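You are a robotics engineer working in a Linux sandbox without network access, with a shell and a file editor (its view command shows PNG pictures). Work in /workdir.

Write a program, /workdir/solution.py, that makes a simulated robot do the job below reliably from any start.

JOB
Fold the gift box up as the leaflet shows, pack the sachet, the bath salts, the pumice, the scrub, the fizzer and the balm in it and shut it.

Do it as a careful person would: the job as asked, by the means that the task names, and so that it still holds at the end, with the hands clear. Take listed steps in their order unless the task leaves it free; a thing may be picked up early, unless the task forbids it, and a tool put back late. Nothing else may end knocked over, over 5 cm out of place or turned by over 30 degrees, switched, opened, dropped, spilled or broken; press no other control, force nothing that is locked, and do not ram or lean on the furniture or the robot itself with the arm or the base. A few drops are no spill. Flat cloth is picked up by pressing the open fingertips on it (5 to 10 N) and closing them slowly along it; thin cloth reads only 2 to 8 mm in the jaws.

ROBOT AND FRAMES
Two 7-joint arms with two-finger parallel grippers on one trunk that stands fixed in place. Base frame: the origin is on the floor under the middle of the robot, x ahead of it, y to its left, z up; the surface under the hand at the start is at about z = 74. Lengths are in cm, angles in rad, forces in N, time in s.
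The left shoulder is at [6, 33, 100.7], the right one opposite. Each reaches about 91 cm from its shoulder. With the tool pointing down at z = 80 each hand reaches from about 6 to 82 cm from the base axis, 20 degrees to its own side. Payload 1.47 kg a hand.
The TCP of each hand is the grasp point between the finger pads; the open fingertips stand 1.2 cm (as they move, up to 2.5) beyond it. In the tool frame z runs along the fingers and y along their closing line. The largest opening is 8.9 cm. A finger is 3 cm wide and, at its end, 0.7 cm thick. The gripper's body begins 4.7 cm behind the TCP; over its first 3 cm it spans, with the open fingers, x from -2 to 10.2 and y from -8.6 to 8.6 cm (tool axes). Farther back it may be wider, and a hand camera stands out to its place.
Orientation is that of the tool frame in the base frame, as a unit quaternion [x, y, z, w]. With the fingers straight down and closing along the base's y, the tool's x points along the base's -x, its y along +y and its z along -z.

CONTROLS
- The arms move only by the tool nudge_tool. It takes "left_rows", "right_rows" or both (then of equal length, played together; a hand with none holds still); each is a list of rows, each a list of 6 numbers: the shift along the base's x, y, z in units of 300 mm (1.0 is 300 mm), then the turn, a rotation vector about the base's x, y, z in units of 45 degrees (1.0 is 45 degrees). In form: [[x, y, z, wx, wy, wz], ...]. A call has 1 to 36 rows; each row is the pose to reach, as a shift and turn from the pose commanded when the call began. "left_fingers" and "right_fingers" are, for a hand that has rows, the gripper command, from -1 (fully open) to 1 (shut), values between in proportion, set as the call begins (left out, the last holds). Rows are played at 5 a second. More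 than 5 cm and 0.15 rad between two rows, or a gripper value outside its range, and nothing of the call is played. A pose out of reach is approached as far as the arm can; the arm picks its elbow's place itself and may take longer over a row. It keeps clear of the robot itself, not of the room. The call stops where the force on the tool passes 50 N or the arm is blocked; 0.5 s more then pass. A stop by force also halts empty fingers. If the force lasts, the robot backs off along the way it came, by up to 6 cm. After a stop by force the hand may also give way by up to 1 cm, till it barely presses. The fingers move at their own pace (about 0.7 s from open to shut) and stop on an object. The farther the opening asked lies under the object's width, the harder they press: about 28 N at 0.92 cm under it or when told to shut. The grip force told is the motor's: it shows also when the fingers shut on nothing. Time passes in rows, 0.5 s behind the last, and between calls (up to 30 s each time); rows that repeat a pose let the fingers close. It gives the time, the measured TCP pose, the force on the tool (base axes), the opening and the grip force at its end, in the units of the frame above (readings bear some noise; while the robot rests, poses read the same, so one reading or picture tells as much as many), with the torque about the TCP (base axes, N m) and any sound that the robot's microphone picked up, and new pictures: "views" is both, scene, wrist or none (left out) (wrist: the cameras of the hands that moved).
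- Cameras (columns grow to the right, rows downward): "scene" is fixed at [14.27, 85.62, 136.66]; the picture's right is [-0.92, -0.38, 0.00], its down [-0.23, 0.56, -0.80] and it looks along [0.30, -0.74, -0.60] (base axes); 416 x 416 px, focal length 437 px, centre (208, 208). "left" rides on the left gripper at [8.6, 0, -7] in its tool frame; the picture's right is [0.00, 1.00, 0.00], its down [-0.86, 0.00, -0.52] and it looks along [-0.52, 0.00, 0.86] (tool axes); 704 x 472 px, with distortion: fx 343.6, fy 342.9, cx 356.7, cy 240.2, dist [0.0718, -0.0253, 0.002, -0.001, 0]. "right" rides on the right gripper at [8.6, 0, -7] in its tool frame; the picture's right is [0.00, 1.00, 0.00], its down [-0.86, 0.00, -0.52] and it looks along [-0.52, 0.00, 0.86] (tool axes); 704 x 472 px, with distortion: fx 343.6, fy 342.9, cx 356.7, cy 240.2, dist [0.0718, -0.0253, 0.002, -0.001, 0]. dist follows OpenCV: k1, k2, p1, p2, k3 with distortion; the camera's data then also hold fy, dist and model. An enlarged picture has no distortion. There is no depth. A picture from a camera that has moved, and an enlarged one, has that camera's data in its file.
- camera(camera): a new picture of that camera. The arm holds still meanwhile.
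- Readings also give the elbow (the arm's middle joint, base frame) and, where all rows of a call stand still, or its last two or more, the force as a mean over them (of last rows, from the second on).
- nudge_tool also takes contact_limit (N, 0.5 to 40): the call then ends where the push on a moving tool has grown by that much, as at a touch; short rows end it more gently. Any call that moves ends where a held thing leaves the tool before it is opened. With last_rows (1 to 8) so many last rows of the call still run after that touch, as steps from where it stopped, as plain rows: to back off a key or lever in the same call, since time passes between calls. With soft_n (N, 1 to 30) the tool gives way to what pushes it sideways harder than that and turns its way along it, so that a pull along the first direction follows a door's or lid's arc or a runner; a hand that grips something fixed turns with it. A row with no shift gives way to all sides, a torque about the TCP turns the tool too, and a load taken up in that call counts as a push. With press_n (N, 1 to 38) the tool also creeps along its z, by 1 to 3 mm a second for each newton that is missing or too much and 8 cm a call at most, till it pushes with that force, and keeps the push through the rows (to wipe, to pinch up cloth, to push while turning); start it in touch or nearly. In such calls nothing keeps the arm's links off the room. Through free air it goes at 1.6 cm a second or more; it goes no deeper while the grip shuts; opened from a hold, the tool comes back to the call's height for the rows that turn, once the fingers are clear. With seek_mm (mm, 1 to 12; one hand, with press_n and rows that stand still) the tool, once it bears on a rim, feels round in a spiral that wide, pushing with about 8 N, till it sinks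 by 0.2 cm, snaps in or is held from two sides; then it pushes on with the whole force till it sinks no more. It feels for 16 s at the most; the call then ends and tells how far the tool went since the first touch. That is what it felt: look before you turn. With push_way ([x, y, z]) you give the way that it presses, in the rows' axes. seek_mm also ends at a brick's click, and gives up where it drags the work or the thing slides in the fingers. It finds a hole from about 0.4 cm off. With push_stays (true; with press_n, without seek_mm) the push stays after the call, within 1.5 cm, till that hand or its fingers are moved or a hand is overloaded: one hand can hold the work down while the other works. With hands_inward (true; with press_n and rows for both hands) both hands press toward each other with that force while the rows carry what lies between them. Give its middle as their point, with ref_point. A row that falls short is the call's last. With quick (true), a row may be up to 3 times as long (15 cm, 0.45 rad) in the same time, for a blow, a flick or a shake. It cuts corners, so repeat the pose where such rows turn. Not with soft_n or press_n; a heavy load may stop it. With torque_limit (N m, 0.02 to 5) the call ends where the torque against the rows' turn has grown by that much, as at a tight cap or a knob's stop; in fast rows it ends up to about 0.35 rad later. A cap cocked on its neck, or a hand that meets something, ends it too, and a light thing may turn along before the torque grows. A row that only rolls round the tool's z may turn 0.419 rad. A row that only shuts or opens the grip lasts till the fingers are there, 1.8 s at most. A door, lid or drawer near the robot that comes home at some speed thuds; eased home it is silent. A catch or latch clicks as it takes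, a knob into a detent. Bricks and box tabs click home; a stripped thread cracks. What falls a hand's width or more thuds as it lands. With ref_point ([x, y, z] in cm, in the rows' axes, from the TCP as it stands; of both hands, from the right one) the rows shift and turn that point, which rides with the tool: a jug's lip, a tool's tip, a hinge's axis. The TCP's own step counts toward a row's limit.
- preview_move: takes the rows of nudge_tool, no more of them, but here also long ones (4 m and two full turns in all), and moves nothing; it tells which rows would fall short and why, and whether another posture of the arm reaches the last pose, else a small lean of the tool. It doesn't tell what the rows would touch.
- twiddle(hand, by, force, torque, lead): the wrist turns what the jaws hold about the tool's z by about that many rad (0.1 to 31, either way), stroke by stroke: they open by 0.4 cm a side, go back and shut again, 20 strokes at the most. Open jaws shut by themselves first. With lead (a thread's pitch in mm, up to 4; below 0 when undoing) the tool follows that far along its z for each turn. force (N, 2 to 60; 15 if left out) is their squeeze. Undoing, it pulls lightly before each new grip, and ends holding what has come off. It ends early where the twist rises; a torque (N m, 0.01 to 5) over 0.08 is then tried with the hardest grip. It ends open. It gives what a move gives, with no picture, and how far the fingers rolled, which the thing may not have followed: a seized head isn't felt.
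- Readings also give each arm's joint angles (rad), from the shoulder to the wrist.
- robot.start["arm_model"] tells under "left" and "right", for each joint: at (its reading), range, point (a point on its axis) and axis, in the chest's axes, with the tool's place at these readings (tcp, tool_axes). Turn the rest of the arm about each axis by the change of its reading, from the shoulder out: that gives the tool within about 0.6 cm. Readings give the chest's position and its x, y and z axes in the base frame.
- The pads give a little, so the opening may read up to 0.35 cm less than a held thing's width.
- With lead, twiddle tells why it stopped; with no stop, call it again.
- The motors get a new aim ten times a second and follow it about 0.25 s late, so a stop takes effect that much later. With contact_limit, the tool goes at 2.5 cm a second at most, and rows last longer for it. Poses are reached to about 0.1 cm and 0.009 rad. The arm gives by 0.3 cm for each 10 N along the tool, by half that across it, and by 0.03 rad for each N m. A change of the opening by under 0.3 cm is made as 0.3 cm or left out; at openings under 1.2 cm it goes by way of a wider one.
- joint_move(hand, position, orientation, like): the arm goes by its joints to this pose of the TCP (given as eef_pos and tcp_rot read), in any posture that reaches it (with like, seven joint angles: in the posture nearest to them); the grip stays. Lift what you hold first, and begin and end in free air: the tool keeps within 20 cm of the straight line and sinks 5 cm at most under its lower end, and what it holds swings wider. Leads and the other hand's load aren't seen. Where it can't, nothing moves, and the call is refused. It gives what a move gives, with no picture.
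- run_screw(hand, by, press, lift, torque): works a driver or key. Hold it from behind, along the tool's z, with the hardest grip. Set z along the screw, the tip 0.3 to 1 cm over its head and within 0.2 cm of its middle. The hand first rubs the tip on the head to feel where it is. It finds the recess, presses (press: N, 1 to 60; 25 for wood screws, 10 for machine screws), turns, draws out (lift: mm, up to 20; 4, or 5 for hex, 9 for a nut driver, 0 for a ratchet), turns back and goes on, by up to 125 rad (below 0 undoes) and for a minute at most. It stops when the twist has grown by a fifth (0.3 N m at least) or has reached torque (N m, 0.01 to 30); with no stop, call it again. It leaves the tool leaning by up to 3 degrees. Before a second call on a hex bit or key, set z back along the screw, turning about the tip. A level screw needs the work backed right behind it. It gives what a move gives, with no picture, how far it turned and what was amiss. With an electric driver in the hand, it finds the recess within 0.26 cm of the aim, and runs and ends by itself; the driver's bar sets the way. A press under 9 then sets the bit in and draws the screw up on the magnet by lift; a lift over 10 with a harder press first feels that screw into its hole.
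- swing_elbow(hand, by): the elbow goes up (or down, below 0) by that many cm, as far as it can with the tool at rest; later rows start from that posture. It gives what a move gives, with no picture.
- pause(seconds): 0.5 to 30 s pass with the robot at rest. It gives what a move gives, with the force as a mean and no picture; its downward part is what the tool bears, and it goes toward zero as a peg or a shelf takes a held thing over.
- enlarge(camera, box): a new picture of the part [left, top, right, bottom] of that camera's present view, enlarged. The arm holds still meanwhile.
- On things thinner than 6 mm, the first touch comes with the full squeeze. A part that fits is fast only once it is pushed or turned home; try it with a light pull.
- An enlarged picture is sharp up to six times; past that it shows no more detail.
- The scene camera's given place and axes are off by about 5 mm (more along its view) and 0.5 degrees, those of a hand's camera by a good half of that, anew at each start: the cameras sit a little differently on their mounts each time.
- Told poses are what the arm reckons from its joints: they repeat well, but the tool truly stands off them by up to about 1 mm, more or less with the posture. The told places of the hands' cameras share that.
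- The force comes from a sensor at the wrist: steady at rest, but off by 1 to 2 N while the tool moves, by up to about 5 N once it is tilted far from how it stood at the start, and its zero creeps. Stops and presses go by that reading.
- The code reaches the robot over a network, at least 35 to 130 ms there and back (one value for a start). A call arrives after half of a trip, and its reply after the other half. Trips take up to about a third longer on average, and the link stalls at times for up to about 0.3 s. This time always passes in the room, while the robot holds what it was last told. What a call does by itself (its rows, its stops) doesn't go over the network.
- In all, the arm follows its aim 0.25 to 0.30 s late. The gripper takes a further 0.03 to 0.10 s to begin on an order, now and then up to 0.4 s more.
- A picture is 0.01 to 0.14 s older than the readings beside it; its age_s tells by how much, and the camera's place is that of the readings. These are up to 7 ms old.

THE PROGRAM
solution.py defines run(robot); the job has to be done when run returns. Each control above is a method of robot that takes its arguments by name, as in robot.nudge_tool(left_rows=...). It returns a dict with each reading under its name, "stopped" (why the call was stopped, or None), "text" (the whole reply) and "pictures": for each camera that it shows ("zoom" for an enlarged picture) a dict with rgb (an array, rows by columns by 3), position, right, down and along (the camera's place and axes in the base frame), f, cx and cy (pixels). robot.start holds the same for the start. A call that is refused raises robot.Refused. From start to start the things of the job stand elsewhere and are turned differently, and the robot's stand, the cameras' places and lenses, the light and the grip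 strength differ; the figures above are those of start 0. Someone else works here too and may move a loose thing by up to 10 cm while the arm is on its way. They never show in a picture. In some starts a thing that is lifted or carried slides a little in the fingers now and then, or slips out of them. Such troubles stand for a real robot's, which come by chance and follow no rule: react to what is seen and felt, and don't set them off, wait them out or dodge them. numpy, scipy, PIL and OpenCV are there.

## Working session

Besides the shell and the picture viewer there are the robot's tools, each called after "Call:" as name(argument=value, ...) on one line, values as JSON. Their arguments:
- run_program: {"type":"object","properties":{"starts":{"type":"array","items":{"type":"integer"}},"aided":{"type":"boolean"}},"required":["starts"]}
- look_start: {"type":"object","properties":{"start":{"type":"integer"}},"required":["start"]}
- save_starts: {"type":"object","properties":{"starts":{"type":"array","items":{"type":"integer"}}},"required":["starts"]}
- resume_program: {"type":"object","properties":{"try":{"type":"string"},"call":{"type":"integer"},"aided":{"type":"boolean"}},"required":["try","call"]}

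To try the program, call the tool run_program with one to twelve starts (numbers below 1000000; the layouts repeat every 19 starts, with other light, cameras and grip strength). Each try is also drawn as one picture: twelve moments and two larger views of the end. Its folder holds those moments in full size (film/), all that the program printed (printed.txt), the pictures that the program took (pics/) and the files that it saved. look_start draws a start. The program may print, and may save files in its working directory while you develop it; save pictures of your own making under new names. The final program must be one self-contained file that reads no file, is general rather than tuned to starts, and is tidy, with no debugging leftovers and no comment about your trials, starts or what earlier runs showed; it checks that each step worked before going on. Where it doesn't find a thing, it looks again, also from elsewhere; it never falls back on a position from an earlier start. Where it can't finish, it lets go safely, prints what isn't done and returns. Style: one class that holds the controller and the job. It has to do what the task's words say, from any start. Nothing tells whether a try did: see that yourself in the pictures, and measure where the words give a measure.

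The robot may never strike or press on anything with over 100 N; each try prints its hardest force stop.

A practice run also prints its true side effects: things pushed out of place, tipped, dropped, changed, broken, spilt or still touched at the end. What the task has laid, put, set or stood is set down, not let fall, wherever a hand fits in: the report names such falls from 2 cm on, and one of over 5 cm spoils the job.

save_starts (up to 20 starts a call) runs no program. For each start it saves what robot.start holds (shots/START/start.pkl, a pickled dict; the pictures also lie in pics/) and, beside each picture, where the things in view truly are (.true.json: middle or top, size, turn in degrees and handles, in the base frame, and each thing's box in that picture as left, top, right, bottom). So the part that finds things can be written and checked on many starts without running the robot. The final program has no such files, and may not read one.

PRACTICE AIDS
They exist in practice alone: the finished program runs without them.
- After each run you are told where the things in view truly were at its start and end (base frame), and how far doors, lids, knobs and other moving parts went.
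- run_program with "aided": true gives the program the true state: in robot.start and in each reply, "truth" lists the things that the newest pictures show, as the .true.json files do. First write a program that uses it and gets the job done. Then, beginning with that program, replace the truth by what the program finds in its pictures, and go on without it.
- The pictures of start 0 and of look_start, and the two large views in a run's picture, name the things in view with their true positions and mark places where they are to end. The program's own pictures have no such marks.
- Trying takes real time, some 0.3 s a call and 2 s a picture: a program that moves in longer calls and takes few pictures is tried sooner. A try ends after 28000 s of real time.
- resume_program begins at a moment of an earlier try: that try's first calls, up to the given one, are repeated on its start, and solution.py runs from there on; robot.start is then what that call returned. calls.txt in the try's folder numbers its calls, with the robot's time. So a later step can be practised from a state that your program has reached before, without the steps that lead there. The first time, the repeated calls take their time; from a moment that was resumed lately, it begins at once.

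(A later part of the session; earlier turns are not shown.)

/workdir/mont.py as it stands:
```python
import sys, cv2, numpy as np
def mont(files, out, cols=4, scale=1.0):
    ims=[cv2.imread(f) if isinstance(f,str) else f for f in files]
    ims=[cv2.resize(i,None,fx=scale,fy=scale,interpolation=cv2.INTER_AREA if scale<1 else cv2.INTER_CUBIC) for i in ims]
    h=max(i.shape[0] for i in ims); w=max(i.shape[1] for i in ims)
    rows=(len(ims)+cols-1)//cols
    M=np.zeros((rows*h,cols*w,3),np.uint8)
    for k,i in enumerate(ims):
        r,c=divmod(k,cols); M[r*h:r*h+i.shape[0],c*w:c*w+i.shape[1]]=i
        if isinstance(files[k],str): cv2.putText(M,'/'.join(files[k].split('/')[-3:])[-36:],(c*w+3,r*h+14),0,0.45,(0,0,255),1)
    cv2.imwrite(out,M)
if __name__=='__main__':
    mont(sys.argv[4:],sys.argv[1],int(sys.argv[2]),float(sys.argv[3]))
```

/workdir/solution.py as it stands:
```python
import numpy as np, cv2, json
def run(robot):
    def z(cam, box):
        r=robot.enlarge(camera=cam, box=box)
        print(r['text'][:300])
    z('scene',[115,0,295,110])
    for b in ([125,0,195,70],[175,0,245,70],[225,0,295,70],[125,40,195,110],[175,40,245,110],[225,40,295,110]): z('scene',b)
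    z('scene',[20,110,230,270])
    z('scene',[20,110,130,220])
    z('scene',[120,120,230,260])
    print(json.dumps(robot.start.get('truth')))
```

Call:
run_program(starts=[8], aided=true)

```text
start 8: the program ran to its end; ended at 1 s after 10 calls; force stops 0; side effects: none; picture: runs/002_start8/film.png
truly, at the start (base frame, cm): gift box middle [66.1, 29.2, 74.1], turned -4.0 degrees; sachet middle [68.0, -24.9, 75.6], turned 172.0 degrees; gift box inside top [66.2, 29.4, 74.3], turned -4.0 degrees; bath salts middle [63.3, -5.9, 75.7], turned 163.0 degrees; pumice middle [70.0, -16.3, 75.5], turned 168.0 degrees; scrub middle [71.7, -7.7, 75.6], turned 160.0 degrees; fizzer middle [59.5, -23.1, 75.6], turned 168.0 degrees; balm middle [61.4, -14.5, 75.4], turned 178.0 degrees; gift box left front ear middle [53.3, 19.4, 74.1], turned to -0.0 degrees (shut 90.0, open 0.0); pink toiletry tray middle [65.7, -15.4, 74.6], turned 168.0 degrees; gift box left side middle [54.1, 30.1, 74.1], turned to 0.0 degrees (shut 90.0, open 0.0); gift box inner wall middle [65.0, 13.2, 74.1], turned to -0.0 degrees (shut 90.0, open 0.0); gift box wall top middle [65.2, 15.9, 74.1], turned to -0.0 degrees (shut 90.0, open 0.0); gift box front wall middle [65.4, 18.6, 74.1], turned to -0.0 degrees (shut 90.0, open 0.0)
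truly, at the end (base frame, cm): gift box middle [66.1, 29.2, 74.1], turned -4.0 degrees; sachet middle [68.0, -24.9, 75.6], turned 172.0 degrees; gift box inside top [66.2, 29.4, 74.3], turned -4.0 degrees; bath salts middle [63.3, -5.9, 75.7], turned 163.0 degrees; pumice middle [70.0, -16.3, 75.5], turned 168.0 degrees; scrub middle [71.7, -7.7, 75.6], turned 160.0 degrees; fizzer middle [59.5, -23.1, 75.6], turned 168.0 degrees; balm middle [61.4, -14.5, 75.4], turned 178.0 degrees; gift box left front ear middle [53.3, 19.4, 74.1], turned to -0.0 degrees (shut 90.0, open 0.0); pink toiletry tray middle [65.7, -15.4, 74.6], turned 168.0 degrees; gift box left side middle [54.1, 30.1, 74.1], turned to 0.0 degrees (shut 90.0, open 0.0); gift box inner wall middle [65.0, 13.2, 74.1], turned to -0.0 degrees (shut 90.0, open 0.0); gift box wall top middle [65.2, 15.9, 74.1], turned to -0.0 degrees (shut 90.0, open 0.0); gift box front wall middle [65.4, 18.6, 74.1], turned to -0.0 degrees (shut 90.0, open 0.0)
truly, parts that move: gift box left front ear turns from 90 (shut) to 0 (open) degrees: -0 at the start, -0 to -0 on the way, -0 at the end; gift box left side turns from 90 (shut) to 0 (open) degrees: 0 at the start, 0 to 0 on the way, 0 at the end; gift box inner wall turns from 90 (shut) to 0 (open) degrees: -0 at the start, -0 to -0 on the way, -0 at the end; gift box wall top turns from 90 (shut) to 0 (open) degrees: -0 at the start, -0 to -0 on the way, -0 at the end; gift box front wall turns from 90 (shut) to 0 (open) degrees: -0 at the start, -0 to -0 on the way, -0 at the end
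n
5.94 times; it has an f, cx and cy of its own
5.94 times; it has an f, cx and cy of its own
5.94 times; it has an f, cx and cy of its own
5.94 times; it has an f, cx and cy of its own
5.94 times; it has an f, cx and cy of its own
5.94 times; it has an f, cx and cy of its own
1.98 times; it has an f, cx and cy of its own
3.78 times; it has an f, cx and cy of its own
2.97 times; it has an f, cx and cy of its own
[{"name": "gift box", "centre": [66.1, 29.2, 74.1], "size": [19.3, 16.3, 0.3], "yaw": -4.0, "tilt": 0, "foot_top_z": [74.0, 74.3]}, {"name": "sachet", "centre": [68.0, -24.9, 75.6], "size": [5.6, 3.8, 2.1], "yaw": 172.0, "tilt": 0, "foot_top_z": [74.6, 76.7]}, {"name": "gift box inside", "top": [66.2, 29.4, 74.3], "size": [16.6, 12.6], "yaw": -4.0}, {"name": "bath salts", "centre": [63.3, -5.9, 75.7], "size": [5.8, 3.0, 2.2], "yaw": 163.0, "tilt": 0, "foot_top_z": [74.6, 76.8]}, {"name": "pumice", "centre": [70.0, -16.3, 75.5], "size": [4.2, 4.2, 1.9], "yaw": 168.0, "tilt": 0, "foot_top_z": [74.6, 76.5]}, {"name": "scrub", "centre": [71.7, -7.7, 75.6], "size": [4.2, 4.2, 2.0], "yaw": 160.0, "tilt": 0, "foot_top_z": [74.6, 76.6]}, {"name": "fizzer", "centre": [59.5, -23.1, 75.6], "size": [3.8, 3.8, 2.0], "yaw": 168.0, "tilt": 0, "foot_top_z": [74.6, 76.6]}, {"name": "balm", "centre": [61.4, -14.5, 75.4], "size": [3.6, 3.6, 1.7], "yaw": 178.0, "tilt": 0, "foot_top_z": [74.6, 76.3]}, {"name": "gift box left front ear", "centre": [53.3, 19.4, 74.1], "handles": [[54.1, 17.0, 74.1]], "moves": "turns", "axis": [-1.0, 0.07, 0.0], "pivot": [53.5, 22.3, 74.1], "now": -0.0, "shut_open": [90.0, 0.0]}, {"name": "pink toiletry tray", "centre": [65.7, -15.4, 74.6], "size": [19.0, 28.0, 1.3], "yaw": 168.0, "tilt": 0, "foot_top_z": [74.0, 75.3]}, {"name": "gift box left side", "centre":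 [54.1, 30.1, 74.1], "moves": "turns", "axis": [0.07, 1.0, 0.0], "pivot": [56.5, 29.9, 74.1], "now": 0.0, "shut_open": [90.0, 0.0]}, {"name": "gift box inner wall", "centre": [65.0, 13.2, 74.1], "handles": [[64.9, 11.7, 74.1]], "moves": "turns", "axis": [-1.0, 0.07, 0.0], "pivot": [65.1, 15.6, 74.1], "now": -0.0, "shut_open": [90.0, 0.0]}, {"name": "gift box wall top", "centre": [65.2, 15.9, 74.1], "moves": "turns", "axis": [-1.0, 0.07, 0.0], "pivot": [65.2, 16.3, 74.1], "now": -0.0, "shut_open": [90.0, 0.0]}, {"name": "gift box front wall", "centre": [65.4, 18.6, 74.1], "moves": "turns", "axis": [-1.0, 0.07, 0.0], "pivot": [65.5, 21.1, 74.1], "now": -0.0, "shut_open": [90.0, 0.0]}]
```

```bash
cd /workdir; ls runs runs/002_start8 runs/002_start8/*/; cat runs/002_start8/calls.txt; python3 mont.py v/a.png 3 1.4 $(ls runs/002_start8/pics/*zoom.png | sed -n 2,7p);  python3 mont.py v/b.png 2 2 $(ls runs/002_start8/pics/*zoom.png | sed -n '1p;8,10p')
```

```text
runs:
002_start8

runs/002_start8:
calls.txt
film
film.png
pics
printed.txt
solution.py

runs/002_start8/film/:
00_0s.png
01_0s.png
02_0s.png
03_0s.png
04_0s.png
05_0s.png
06_1s.png
07_1s.png
08_1s.png
09_1s.png
10_1s.png
11_1s.png

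runs/002_start8/pics/:
000_left.json
000_left.png
000_right.json
000_right.png
000_scene.json
000_scene.png
001_zoom.json
001_zoom.png
002_zoom.json
002_zoom.png
003_zoom.json
003_zoom.png
004_zoom.json
004_zoom.png
005_zoom.json
005_zoom.png
006_zoom.json
006_zoom.png
007_zoom.json
007_zoom.png
008_zoom.json
008_zoom.png
009_zoom.json
009_zoom.png
010_zoom.json
010_zoom.png
1 0.1 s enlarge
2 0.1 s enlarge
3 0.2 s enlarge
4 0.3 s enlarge
5 0.4 s enlarge
6 0.5 s enlarge
7 0.5 s enlarge
8 0.6 s enlarge
9 0.7 s enlarge
10 0.8 s enlarge
```

View /workdir/v/a.png

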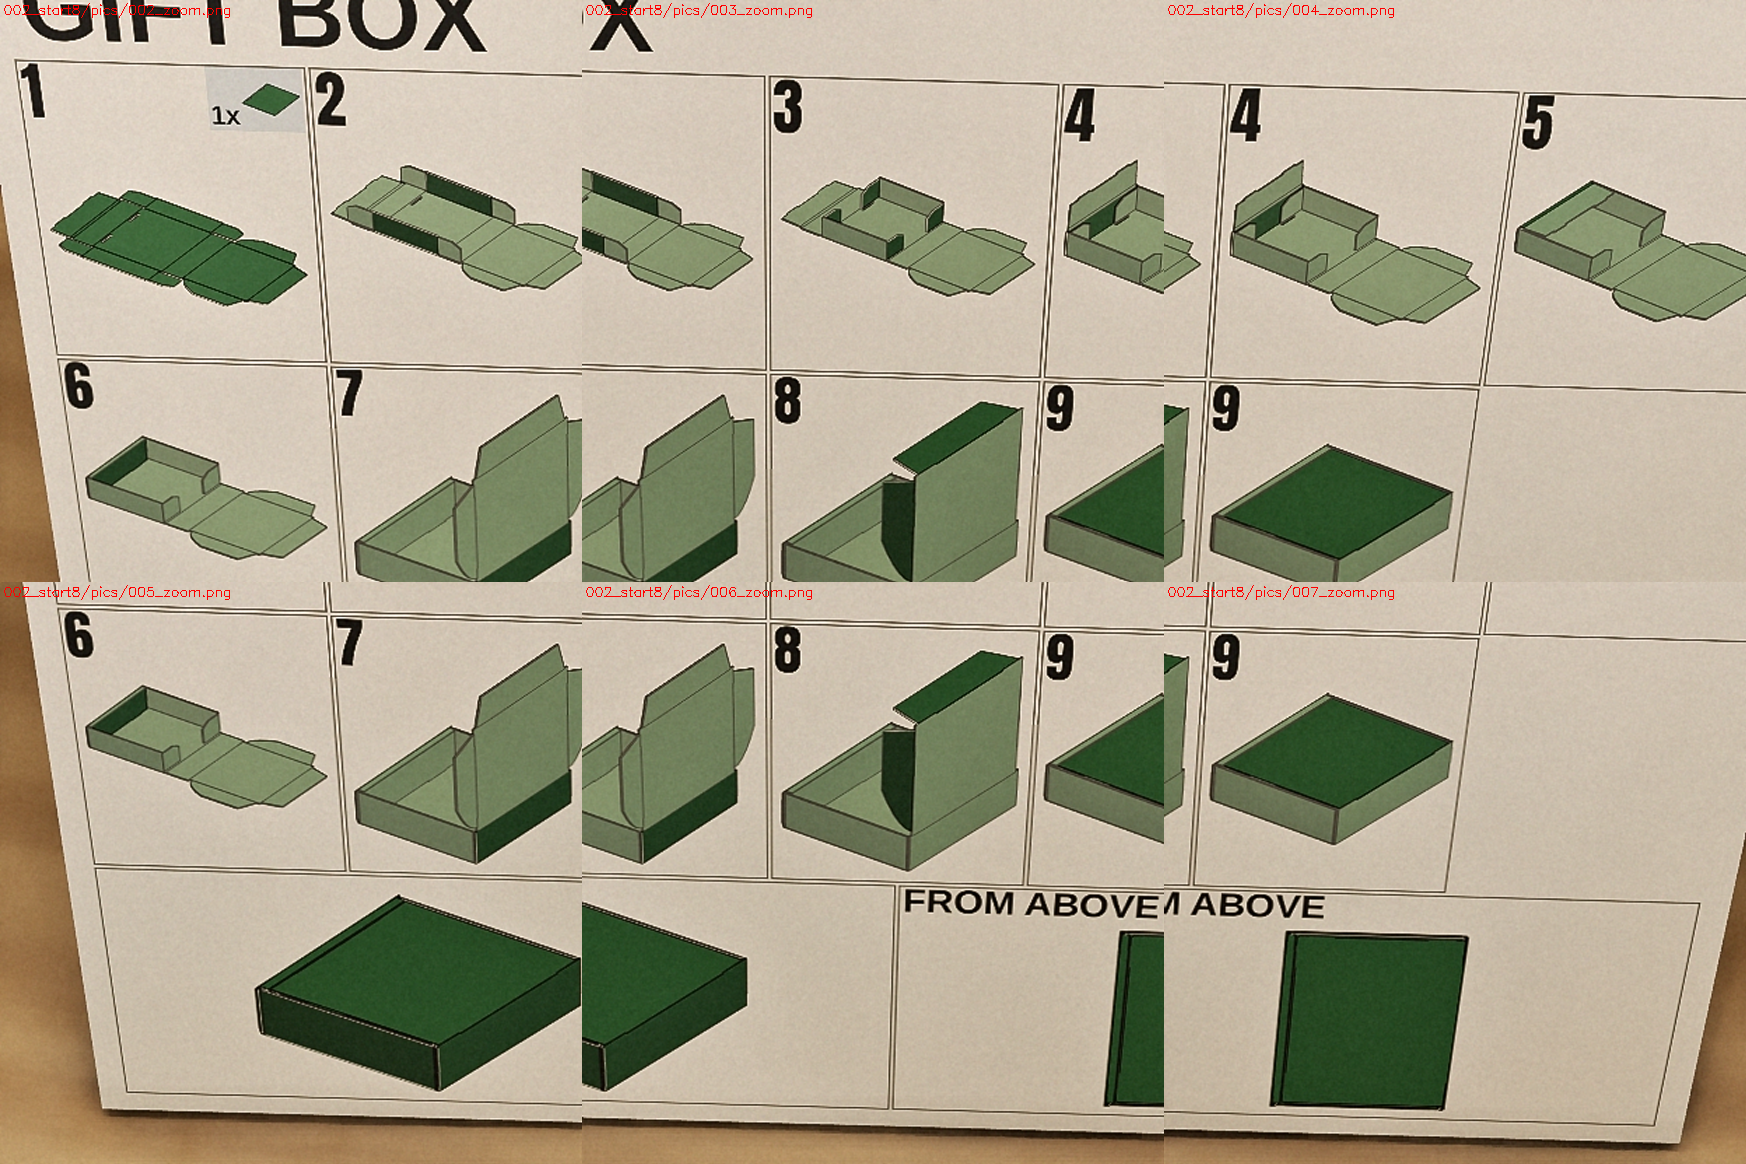

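View /workdir/v/b.png

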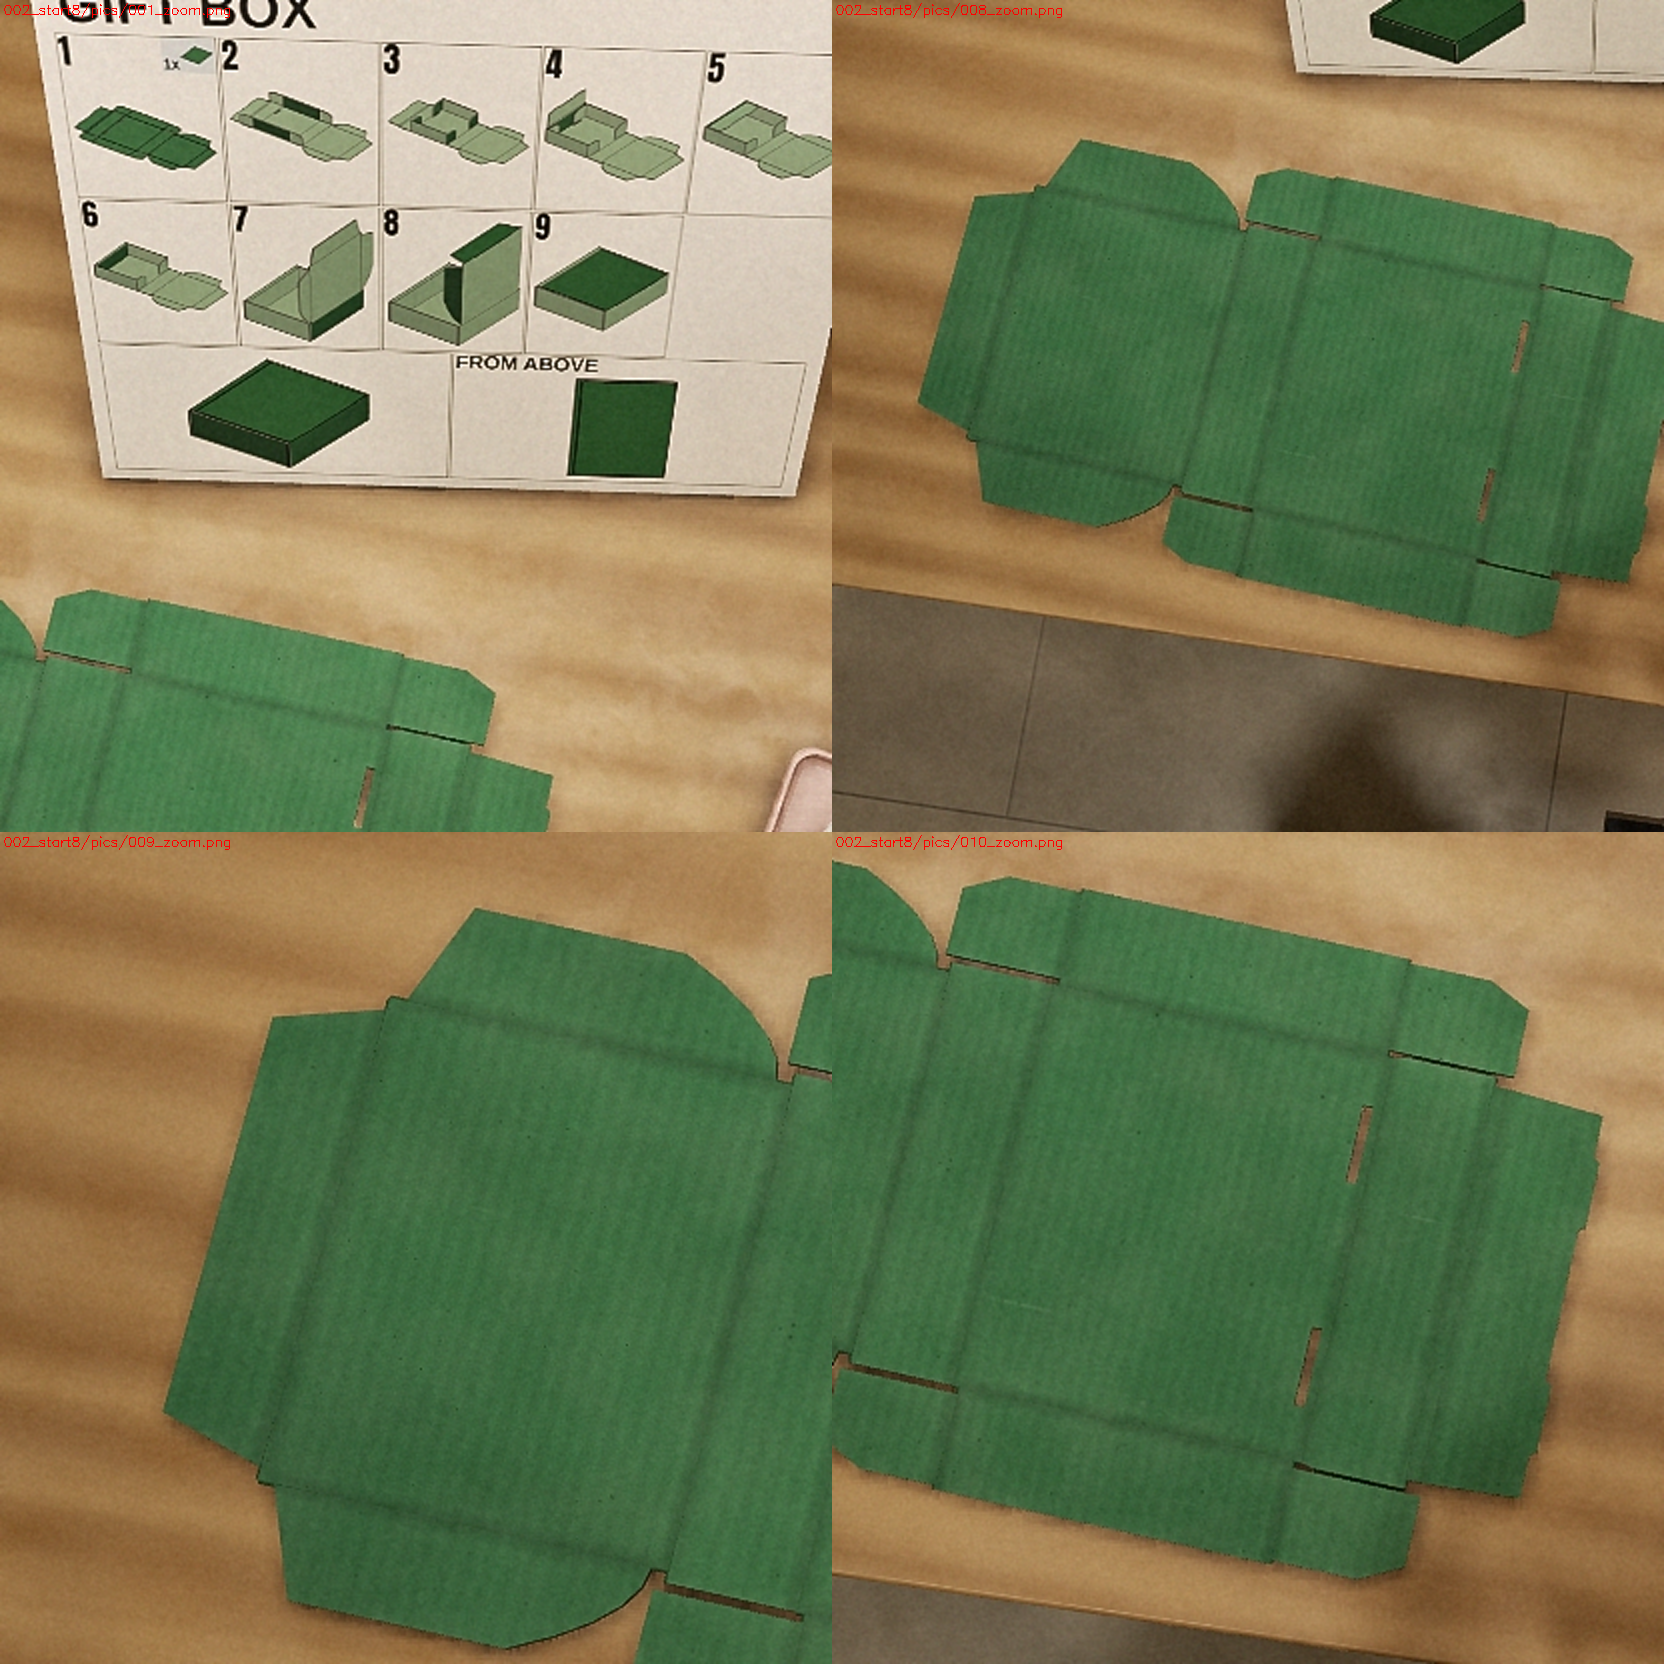

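```bash
cd /workdir; cat > lib.py <<'E'
import numpy as np, cv2, json, math
from scipy.spatial.transform import Rotation as Rot
np.set_printoptions(precision=2, suppress=True, linewidth=200)
A=lambda *a: np.array(a,float)
def rv(v): return Rot.from_rotvec(v).as_matrix()
def Rx(d): return rv([math.radians(d),0,0])
def Ry(d): return rv([0,math.radians(d),0])
def Rz(d): return rv([0,0,math.radians(d)])
DOWN=np.diag([-1.,1,-1])
def tipz(op):
    # how far the fingertips stand beyond the TCP at this opening
    y=3.5465-(8.89-op)/2
    return 1.2+math.sqrt(5.5**2-y*y)-4.2039
class Bot:
    def __init__(s, robot):
        s.r=robot; s.last=robot.start; s.cmd={}; s.truth={}
        s.take(robot.start)
        for h in ('left','right'): s.sync(h)
    def take(s,r):
        if 'left_eef_pos' in r: s.last=r
        for t in r.get('truth') or []: s.truth[t['name']]=t
        return r
    def pos(s,h): return np.array(s.last[h+'_eef_pos'],float)
    def rot(s,h): return Rot.from_quat(s.last[h+'_tcp_rot']).as_matrix()
    def F(s,h): return np.array(s.last[h+'_contact_force'],float)
    def sync(s,h): s.cmd[h]=(s.pos(h),s.rot(h))
    def move(s, left=None, right=None, step=3.0, astep=0.14, lf=None, rf=None, hold=0, **kw):
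        W={h:w for h,w in (('left',left),('right',right)) if w is not None}
        W={h:(w if isinstance(w,list) else [w]) for h,w in W.items()}
        for h,f in (('left',lf),('right',rf)):
            if f is not None and h not in W: W[h]=[s.cmd[h]]
        n=max(len(w) for w in W.values())
        for h in W: W[h]=[s.cmd[h]]+W[h]+[W[h][-1]]*(n-len(W[h]))
        P={h:[] for h in W}
        for i in range(n):
            k=1
            for h,w in W.items():
                k=max(k,math.ceil(np.linalg.norm(w[i+1][0]-w[i][0])/step-1e-6),math.ceil(Rot.from_matrix(w[i+1][1]@w[i][1].T).magnitude()/astep-1e-6))
            for h,w in W.items():
                d=Rot.from_matrix(w[i+1][1]@w[i][1].T).as_rotvec()
                for j in range(1,k+1): P[h].append((w[i][0]+(w[i+1][0]-w[i][0])*j/k, rv(d*j/k)@w[i][1]))
        for h in P: P[h]+= [P[h][-1]]*hold
        N=len(next(iter(P.values()))); i=0
        views=kw.pop('views',None)
        while i<N:
            m=min(36,N-i)
            while m>1 and any(Rot.from_matrix(p[1]@s.cmd[h][1].T).magnitude()>2.9 for h in P for p in P[h][i:i+m]): m-=1
            a=dict(kw)
            for h in P:
                p0,R0=s.cmd[h]
                a[h+'_rows']=[[*map(float,(p-p0)/30),*map(float,Rot.from_matrix(R@R0.T).as_rotvec()/(math.pi/4))] for p,R in P[h][i:i+m]]
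            if i==0:
                if lf is not None: a['left_fingers']=float(1-2*lf/8.89)
                if rf is not None: a['right_fingers']=float(1-2*rf/8.89)
            if views and i+m>=N: a['views']=views
            r=s.take(s.r.nudge_tool(**a))
            if r['stopped']:
                print('STOP',r['stopped'])
                for h in P: s.sync(h)
                return r
            for h in P: s.cmd[h]=P[h][i+m-1]
            i+=m
        return r
    def go(s,h,w,f=None,**kw):
        return s.move(**{h:w, h[0]+'f':f},**kw)
    def rep(s,tag=''):
        print(tag,'t',s.last['time_s'],*[f"| {h[0]} p{s.pos(h)} err{s.pos(h)-s.cmd[h][0]} a{Rot.from_matrix(s.rot(h)@s.cmd[h][1].T).magnitude():.3f} F{s.F(h)} o{s.last[h+'_opening']}" for h in ('left','right')])
    def cam(s,c): return s.take(s.r.camera(camera=c))['pictures'][c]
    def zoom(s,c,box): return s.take(s.r.enlarge(camera=c,box=[int(b) for b in box]))['pictures']['zoom']
    def angles(s):
        print({k.replace('gift box ',''):t['now'] for k,t in s.truth.items() if 'now' in t}, s.truth['gift box']['centre'], s.truth['gift box']['yaw'], s.truth['gift box']['tilt'])
E
cat > e1.py <<'E'
def run(robot):
    b=Bot(robot)
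    g=b.truth['gift box']; c=A(*g['centre']); c[2]=74; Rb=Rz(g['yaw'])
    B=lambda *p: c+Rb@A(*p)
    def campose(p,Rc):  # Rc: tool rot; camera at p
        return (p-Rc@A(8.6,0,-7),Rc)
    Rc=Rb@Ry(31.1)@DOWN
    b.go('left',campose(B(0,10,42),Rc),hold=2); b.rep(); p=b.cam('left'); print(p['along'])
    for y in (25,10,-5):
        b.go('left',campose(B(0,y,30),Rc),hold=2); b.rep(); b.cam('left')
    for k,t in b.truth.items():
        if 'pivot' in t: print(k,'c',Rb.T@(A(*t['centre'])-c),'piv',Rb.T@(A(*t['pivot'])-c),'ax',Rb.T@A(*t['axis']),'h',[Rb.T@(A(*h)-c) for h in t.get('handles',[])],t['shut_open'])
    # look at gripper
    b.move(left=(A(50,12,100),DOWN))
    b.move(right=(A(50,-12,105),Rz(90)@Ry(-58.9+0)@DOWN),hold=2); b.rep()
    b.cam('right')
    b.move(left=(A(50,12,100),Rz(-90)@DOWN),hold=2); b.cam('right')
    b.move(lf=0,hold=4); b.rep(); b.cam('right')
    print(b.last['text'])
E
cat lib.py e1.py > solution.py
```

```text
(no output)
```

Call:
run_program(starts=[2], aided=true)

```text
start 2: the program ran to its end; ended at 17 s after 15 calls; force stops 0; side effects: none; picture: runs/003_start2/film.png
truly, at the start (base frame, cm): gift box middle [50.4, 15.8, 74.1], turned 5.0 degrees; sachet middle [63.7, -24.7, 75.6], turned -130.0 degrees; gift box inside top [50.4, 16.0, 74.3], turned 5.0 degrees; bath salts middle [45.2, -18.5, 75.7], turned -139.0 degrees; pumice middle [57.6, -18.4, 75.5], turned -134.0 degrees; scrub middle [51.2, -12.4, 75.6], turned -142.0 degrees; fizzer middle [57.7, -30.9, 75.6], turned -134.0 degrees; balm middle [51.4, -24.7, 75.4], turned -124.0 degrees; gift box front wall middle [51.3, 5.3, 74.1], turned to -0.0 degrees (shut 90.0, open 0.0); gift box wall top middle [51.6, 2.5, 74.1],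 turned to -0.0 degrees (shut 90.0, open 0.0); gift box left side middle [38.4, 14.8, 74.1], turned to 0.0 degrees (shut 90.0, open 0.0); gift box left front ear middle [39.3, 4.1, 74.1], turned to -0.0 degrees (shut 90.0, open 0.0); gift box inner wall middle [51.8, -0.1, 74.1], turned to 0.0 degrees (shut 90.0, open 0.0); gift box back wall middle [49.5, 26.4, 74.1], turned to -0.0 degrees (shut 90.0, open 0.0); gift box right side middle [62.4, 16.9, 74.1], turned to 0.0 degrees (shut 90.0, open 0.0); gift box right front ear middle [63.4, 6.1, 74.1], turned to -0.0 degrees (shut 90.0, open 0.0)
truly, at the end (base frame, cm): gift box middle [50.4, 15.8, 74.1], turned 5.0 degrees; sachet middle [63.7, -24.7, 75.6], turned -130.0 degrees; gift box inside top [50.4, 16.0, 74.3], turned 5.0 degrees; bath salts middle [45.2, -18.5, 75.7], turned -139.0 degrees; pumice middle [57.6, -18.4, 75.5], turned -134.0 degrees; scrub middle [51.2, -12.4, 75.6], turned -142.0 degrees; fizzer middle [57.7, -30.9, 75.6], turned -134.0 degrees; balm middle [51.4, -24.7, 75.4], turned -124.0 degrees; gift box front wall middle [51.3, 5.3, 74.1], turned to -0.0 degrees (shut 90.0, open 0.0); gift box wall top middle [51.6, 2.5, 74.1], turned to -0.0 degrees (shut 90.0, open 0.0); gift box left side middle [38.4, 14.8, 74.1], turned to 0.0 degrees (shut 90.0, open 0.0); gift box inner wall middle [51.8, -0.1, 74.1], turned to 0.0 degrees (shut 90.0, open 0.0); gift box right side middle [62.4, 16.9, 74.1], turned to 0.0 degrees (shut 90.0, open 0.0); gift box left front ear middle [39.3, 4.1, 74.1], turned to -0.0 degrees (shut 90.0, open 0.0); gift box back wall middle [49.5, 26.4, 74.1], turned to -0.0 degrees (shut 90.0, open 0.0); gift box right front ear middle [63.4, 6.1, 74.1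], turned to -0.0 degrees (shut 90.0, open 0.0)
truly, parts that move: gift box front wall turns from 90 (shut) to 0 (open) degrees: -0 at the start, -0 to -0 on the way, -0 at the end; gift box wall top turns from 90 (shut) to 0 (open) degrees: -0 at the start, -0 to -0 on the way, -0 at the end; gift box left side turns from 90 (shut) to 0 (open) degrees: 0 at the start, 0 to 0 on the way, 0 at the end; gift box left front ear turns from 90 (shut) to 0 (open) degrees: -0 at the start, -0 to -0 on the way, -0 at the end; gift box inner wall turns from 90 (shut) to 0 (open) degrees: 0 at the start, 0 to 0 on the way, 0 at the end; gift box back wall turns from 90 (shut) to 0 (open) degrees: -0 at the start, -0 to -0 on the way, -0 at the end; gift box right side turns from 90 (shut) to 0 (open) degrees: 0 at the start, 0 to 0 on the way, 0 at the end; gift box right front ear turns from 90 (shut) to 0 (open) degrees: -0 at the start, -0 to -0 on the way, -0 at the end
0.01 -15.96   0.1 ] piv [  0.01 -13.65   0.1 ] ax [-1. -0.  0.] h [array([ -0.03, -17.56,   0.1 ])] [90.0, 0.0]
gift box back wall c [ 0.03 10.64  0.1 ] piv [0.01 8.13 0.1 ] ax [1. 0. 0.] h [] [90.0, 0.0]
gift box right side c [12.05  0.05  0.1 ] piv [ 9.63 -0.04  0.1 ] ax [ 0. -1.  0.] h [] [90.0, 0.0]
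gift box right front ear c [ 12.11 -10.8    0.1 ] piv [12.17 -7.79  0.1 ] ax [-1. -0.  0.] h [array([ 11.61, -13.06,   0.1 ])] [90.0, 0.0]
gift box right back ear c [12.06 10.49  0.1 ] piv [12.12  7.77  0.1 ] ax [1. 0. 0.] h [array([11.64, 12.53,  0.1 ])] [90.0, 0.0]
gift box lid c [ 0.1  20.67  0.1 ] piv [ 0.03 12.95  0.1 ] ax [1. 0. 0.] h [] [90.0, 0.0]
gift box right lid wing c [11.06 20.92  0.1 ] piv [ 9.24 20.67  0.1 ] ax [ 0. -1.  0.] h [array([12.46, 22.  ,  0.1 ])] [90.0, 0.0]
gift box left back ear c [-12.02  10.59   0.1 ] piv [-12.06   7.88   0.1 ] ax [1. 0. 0.] h [array([-11.04,  12.61,   0.1 ])] [90.0, 0.0]
gift box left lid wing c [-11.02  20.94   0.1 ] piv [-9.13 20.67  0.1 ] ax [-0.  1.  0.] h [array([-12.32,  22.06,   0.1 ])] [90.0, 0.0]
gift box lid flap c [ 0.03 30.21  0.1 ] piv [ 0.07 28.3   0.1 ] ax [1. 0. 0.] h [array([ 0.05, 31.52,  0.1 ])] [90.0, 0.0]
STOP stopped in row 3 (right hand): the arm was blocked; the commanded pose is now the measured one
 t 11.5 | l p[ 50.02  11.93 100.02] err[ 0.02 -0.07  0.02] a0.003 F[-0.2  0.1 -0.3] o8.88 | r p[ 40.   -23.84 108.01] err[0. 0. 0.] a0.000 F[-0.1 -0.2  0. ] o8.88
 t 17.2 | l p[50.06 12.02 99.87] err[ 0.06  0.02 -0.13] a0.331 F[ 0.   0.  -0.3] o0.0 | r p[ 39.94 -23.78 108.01] err[-0.06  0.06  0.  ] a0.000 F[ 0.1 -0.2  0. ] o8.88
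time_s: 17.2
left_eef_pos: [50.06, 12.02, 99.87]
left_tcp_rot: [0.581, 0.814, -0.001, -0.002]
left_contact_force: [0.0, 0.0, -0.3]
left_mean force: [0.13, -0.1, -0.08]
left_moment: [0.01, 0.0, 0.0]
left_opening: 0.0
left_gripper_force: 22.8
left_joint angles: [-0.417, 1.682, 2.318, 1.766, -1.536, 2.325, -3.061]
left_elbow: [34.49, 41.49, 101.0]
right_eef_pos: [39.94, -23.78, 108.01]
right_tcp_rot: [-0.069, 0.996, 0.037, 0.038]
right_contact_force: [0.1, -0.2, 0.0]
right_mean force: [0.03, -0.15, 0.07]
right_moment: [0.02, 0.02, -0.01]
right_opening: 8.88
right_gripper_force: 0.0
right_joint angles: [1.342, -0.792, -0.744, 2.182, -0.492, 1.494, -2.525]
right_elbow: [5.28, -51.48, 124.01]
left joints allow a turn about the tool's z of: [0.0, -6.109]
chest position: [-0.01, -0.02, 100.69]
chest axes: [[1.0, 0.0, 0.0], [0.0, 1.0, 0.0], [0.0, 0.0, 1.0]]
stops so far: 1
```

```bash
cd /workdir; head -c 3500 runs/003_start2/printed.txt; ls runs/003_start2/pics/*.png; python3 mont.py v/a.png 2 1.2 $(ls runs/003_start2/pics/*.png | sed -n '4,9p')
```

```text
 t 2.0 | l p[ 53.29  26.05 105.51] err[ 0.03 -0.04 -0.05] a0.001 F[ 0.  -0.2 -0.2] o8.88 | r p[ 38.86 -25.13 108.27] err[0. 0. 0.] a0.000 F[-0.2 -0.1  0.2] o8.88
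[ 0.  0. -1.]
 t 4.5 | l p[51.95 41.01 93.52] err[-0.01 -0.02 -0.04] a0.001 F[ 0.1  0.  -0.2] o8.88 | r p[ 38.87 -25.11 108.27] err[0.01 0.02 0.  ] a0.000 F[0.  0.  0.1] o8.88
 t 6.7 | l p[53.29 26.06 93.56] err[ 0.03 -0.03 -0.  ] a0.001 F[ 0.  -0.3 -0.3] o8.88 | r p[ 38.86 -25.13 108.27] err[0. 0. 0.] a0.000 F[-0.1 -0.1  0.1] o8.88
 t 8.8 | l p[54.56 11.14 93.56] err[-0.01 -0.01 -0.  ] a0.001 F[0.3 0.2 0. ] o8.88 | r p[ 38.86 -25.12 108.27] err[0.   0.01 0.  ] a0.000 F[-0.1 -0.1  0.1] o8.88
gift box front wall c [ -0.02 -10.54   0.1 ] piv [-0.01 -8.13  0.1 ] ax [-1. -0.  0.] h [] [90.0, 0.0]
gift box wall top c [  0.04 -13.35   0.1 ] piv [ -0.03 -12.95   0.1 ] ax [-1. -0.  0.] h [] [90.0, 0.0]
gift box left side c [-12.04   0.05   0.1 ] piv [-9.63  0.04  0.1 ] ax [-0.  1.  0.] h [] [90.0, 0.0]
gift box left front ear c [-12.08 -10.69   0.1 ] piv [-12.12  -7.77   0.1 ] ax [-1. -0.  0.] h [array([-11.07, -12.98,   0.1 ])] [90.0, 0.0]
gift box inner wall c [  0.01 -15.96   0.1 ] piv [  0.01 -13.65   0.1 ] ax [-1. -0.  0.] h [array([ -0.03, -17.56,   0.1 ])] [90.0, 0.0]
gift box back wall c [ 0.03 10.64  0.1 ] piv [0.01 8.13 0.1 ] ax [1. 0. 0.] h [] [90.0, 0.0]
gift box right side c [12.05  0.05  0.1 ] piv [ 9.63 -0.04  0.1 ] ax [ 0. -1.  0.] h [] [90.0, 0.0]
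gift box right front ear c [ 12.11 -10.8    0.1 ] piv [12.17 -7.79  0.1 ] ax [-1. -0.  0.] h [array([ 11.61, -13.06,   0.1 ])] [90.0, 0.0]
gift box right back ear c [12.06 10.49  0.1 ] piv [12.12  7.77  0.1 ] ax [1. 0. 0.] h [array([11.64, 12.53,  0.1 ])] [90.0, 0.0]
gift box lid c [ 0.1  20.67  0.1 ] piv [ 0.03 12.95  0.1 ] ax [1. 0. 0.] h [] [90.0, 0.0]
gift box right lid wing c [11.06 20.92  0.1 ] piv [ 9.24 20.67  0.1 ] ax [ 0. -1.  0.] h [array([12.46, 22.  ,  0.1 ])] [90.0, 0.0]
gift box left back ear c [-12.02  10.59   0.1 ] piv [-12.06   7.88   0.1 ] ax [1. 0. 0.] h [array([-11.04,  12.61,   0.1 ])] [90.0, 0.0]
gift box left lid wing c [-11.02  20.94   0.1 ] piv [-9.13 20.67  0.1 ] ax [-0.  1.  0.] h [array([-12.32,  22.06,   0.1 ])] [90.0, 0.0]
gift box lid flap c [ 0.03 30.21  0.1 ] piv [ 0.07 28.3   0.1 ] ax [1. 0. 0.] h [array([ 0.05, 31.52,  0.1 ])] [90.0, 0.0]
STOP stopped in row 3 (right hand): the arm was blocked; the commanded pose is now the measured one
 t 11.5 | l p[ 50.02  11.93 100.02] err[ 0.02 -0.07  0.02] a0.003 F[-0.2  0.1 -0.3] o8.88 | r p[ 40.   -23.84 108.01] err[0. 0. 0.] a0.000 F[-0.1 -0.2  0. ] o8.88
 t 17.2 | l p[50.06 12.02 99.87] err[ 0.06  0.02 -0.13] a0.331 F[ 0.   0.  -0.3] o0.0 | r p[ 39.94 -23.78 108.01] err[-0.06  0.06  0.  ] a0.000 F[ 0.1 -0.2  0. ] o8.88
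time_s: 17.2
left_eef_pos: [50.06, 12.02, 99.87]
left_tcp_rot: [0.581, 0.814, -0.001, -0.002]
left_contact_force: [0.0, 0.0, -0.3]
left_mean force: [0.13, -0.1, -0.08]
left_moment: [0.01, 0.0, 0.0]
left_opening: 0.0
left_gripper_force: 22.8
left_joint angles: [-0.417, 1.682, 2.318, 1.766, -1.536, 2.325, -3.061]
left_elbow: [34.49, 41.49, 101.0]
right_eef_pos: [39.94, -23.78, 108.01]
right_tcp_rot: [-0.069, 0.996, 0.037, 0.038]
right_contact_force: [0.1, -0.2, 0.0]
right_mean force: [0.03, -0.15, 0.07]
right_moment: [0.02, 0.02, -0.01]
right_opening: 8.88
right_gripper_force: 0.0
right_joint angles: [1.342, -0.792, -0.744, 2.182, -0.492, 1.494, -2.525]
right_elbow: [5.28, -51.48, 124.01]
left joints allow a turn about the tool's z of:runs/003_start2/pics/000_left.png
runs/003_start2/pics/000_right.png
runs/003_start2/pics/000_scene.png
runs/003_start2/pics/002_left.png
runs/003_start2/pics/004_left.png
runs/003_start2/pics/007_left.png
runs/003_start2/pics/009_left.png
runs/003_start2/pics/012_right.png
runs/003_start2/pics/015_right.png
runs/003_start2/pics/017_right.png
```

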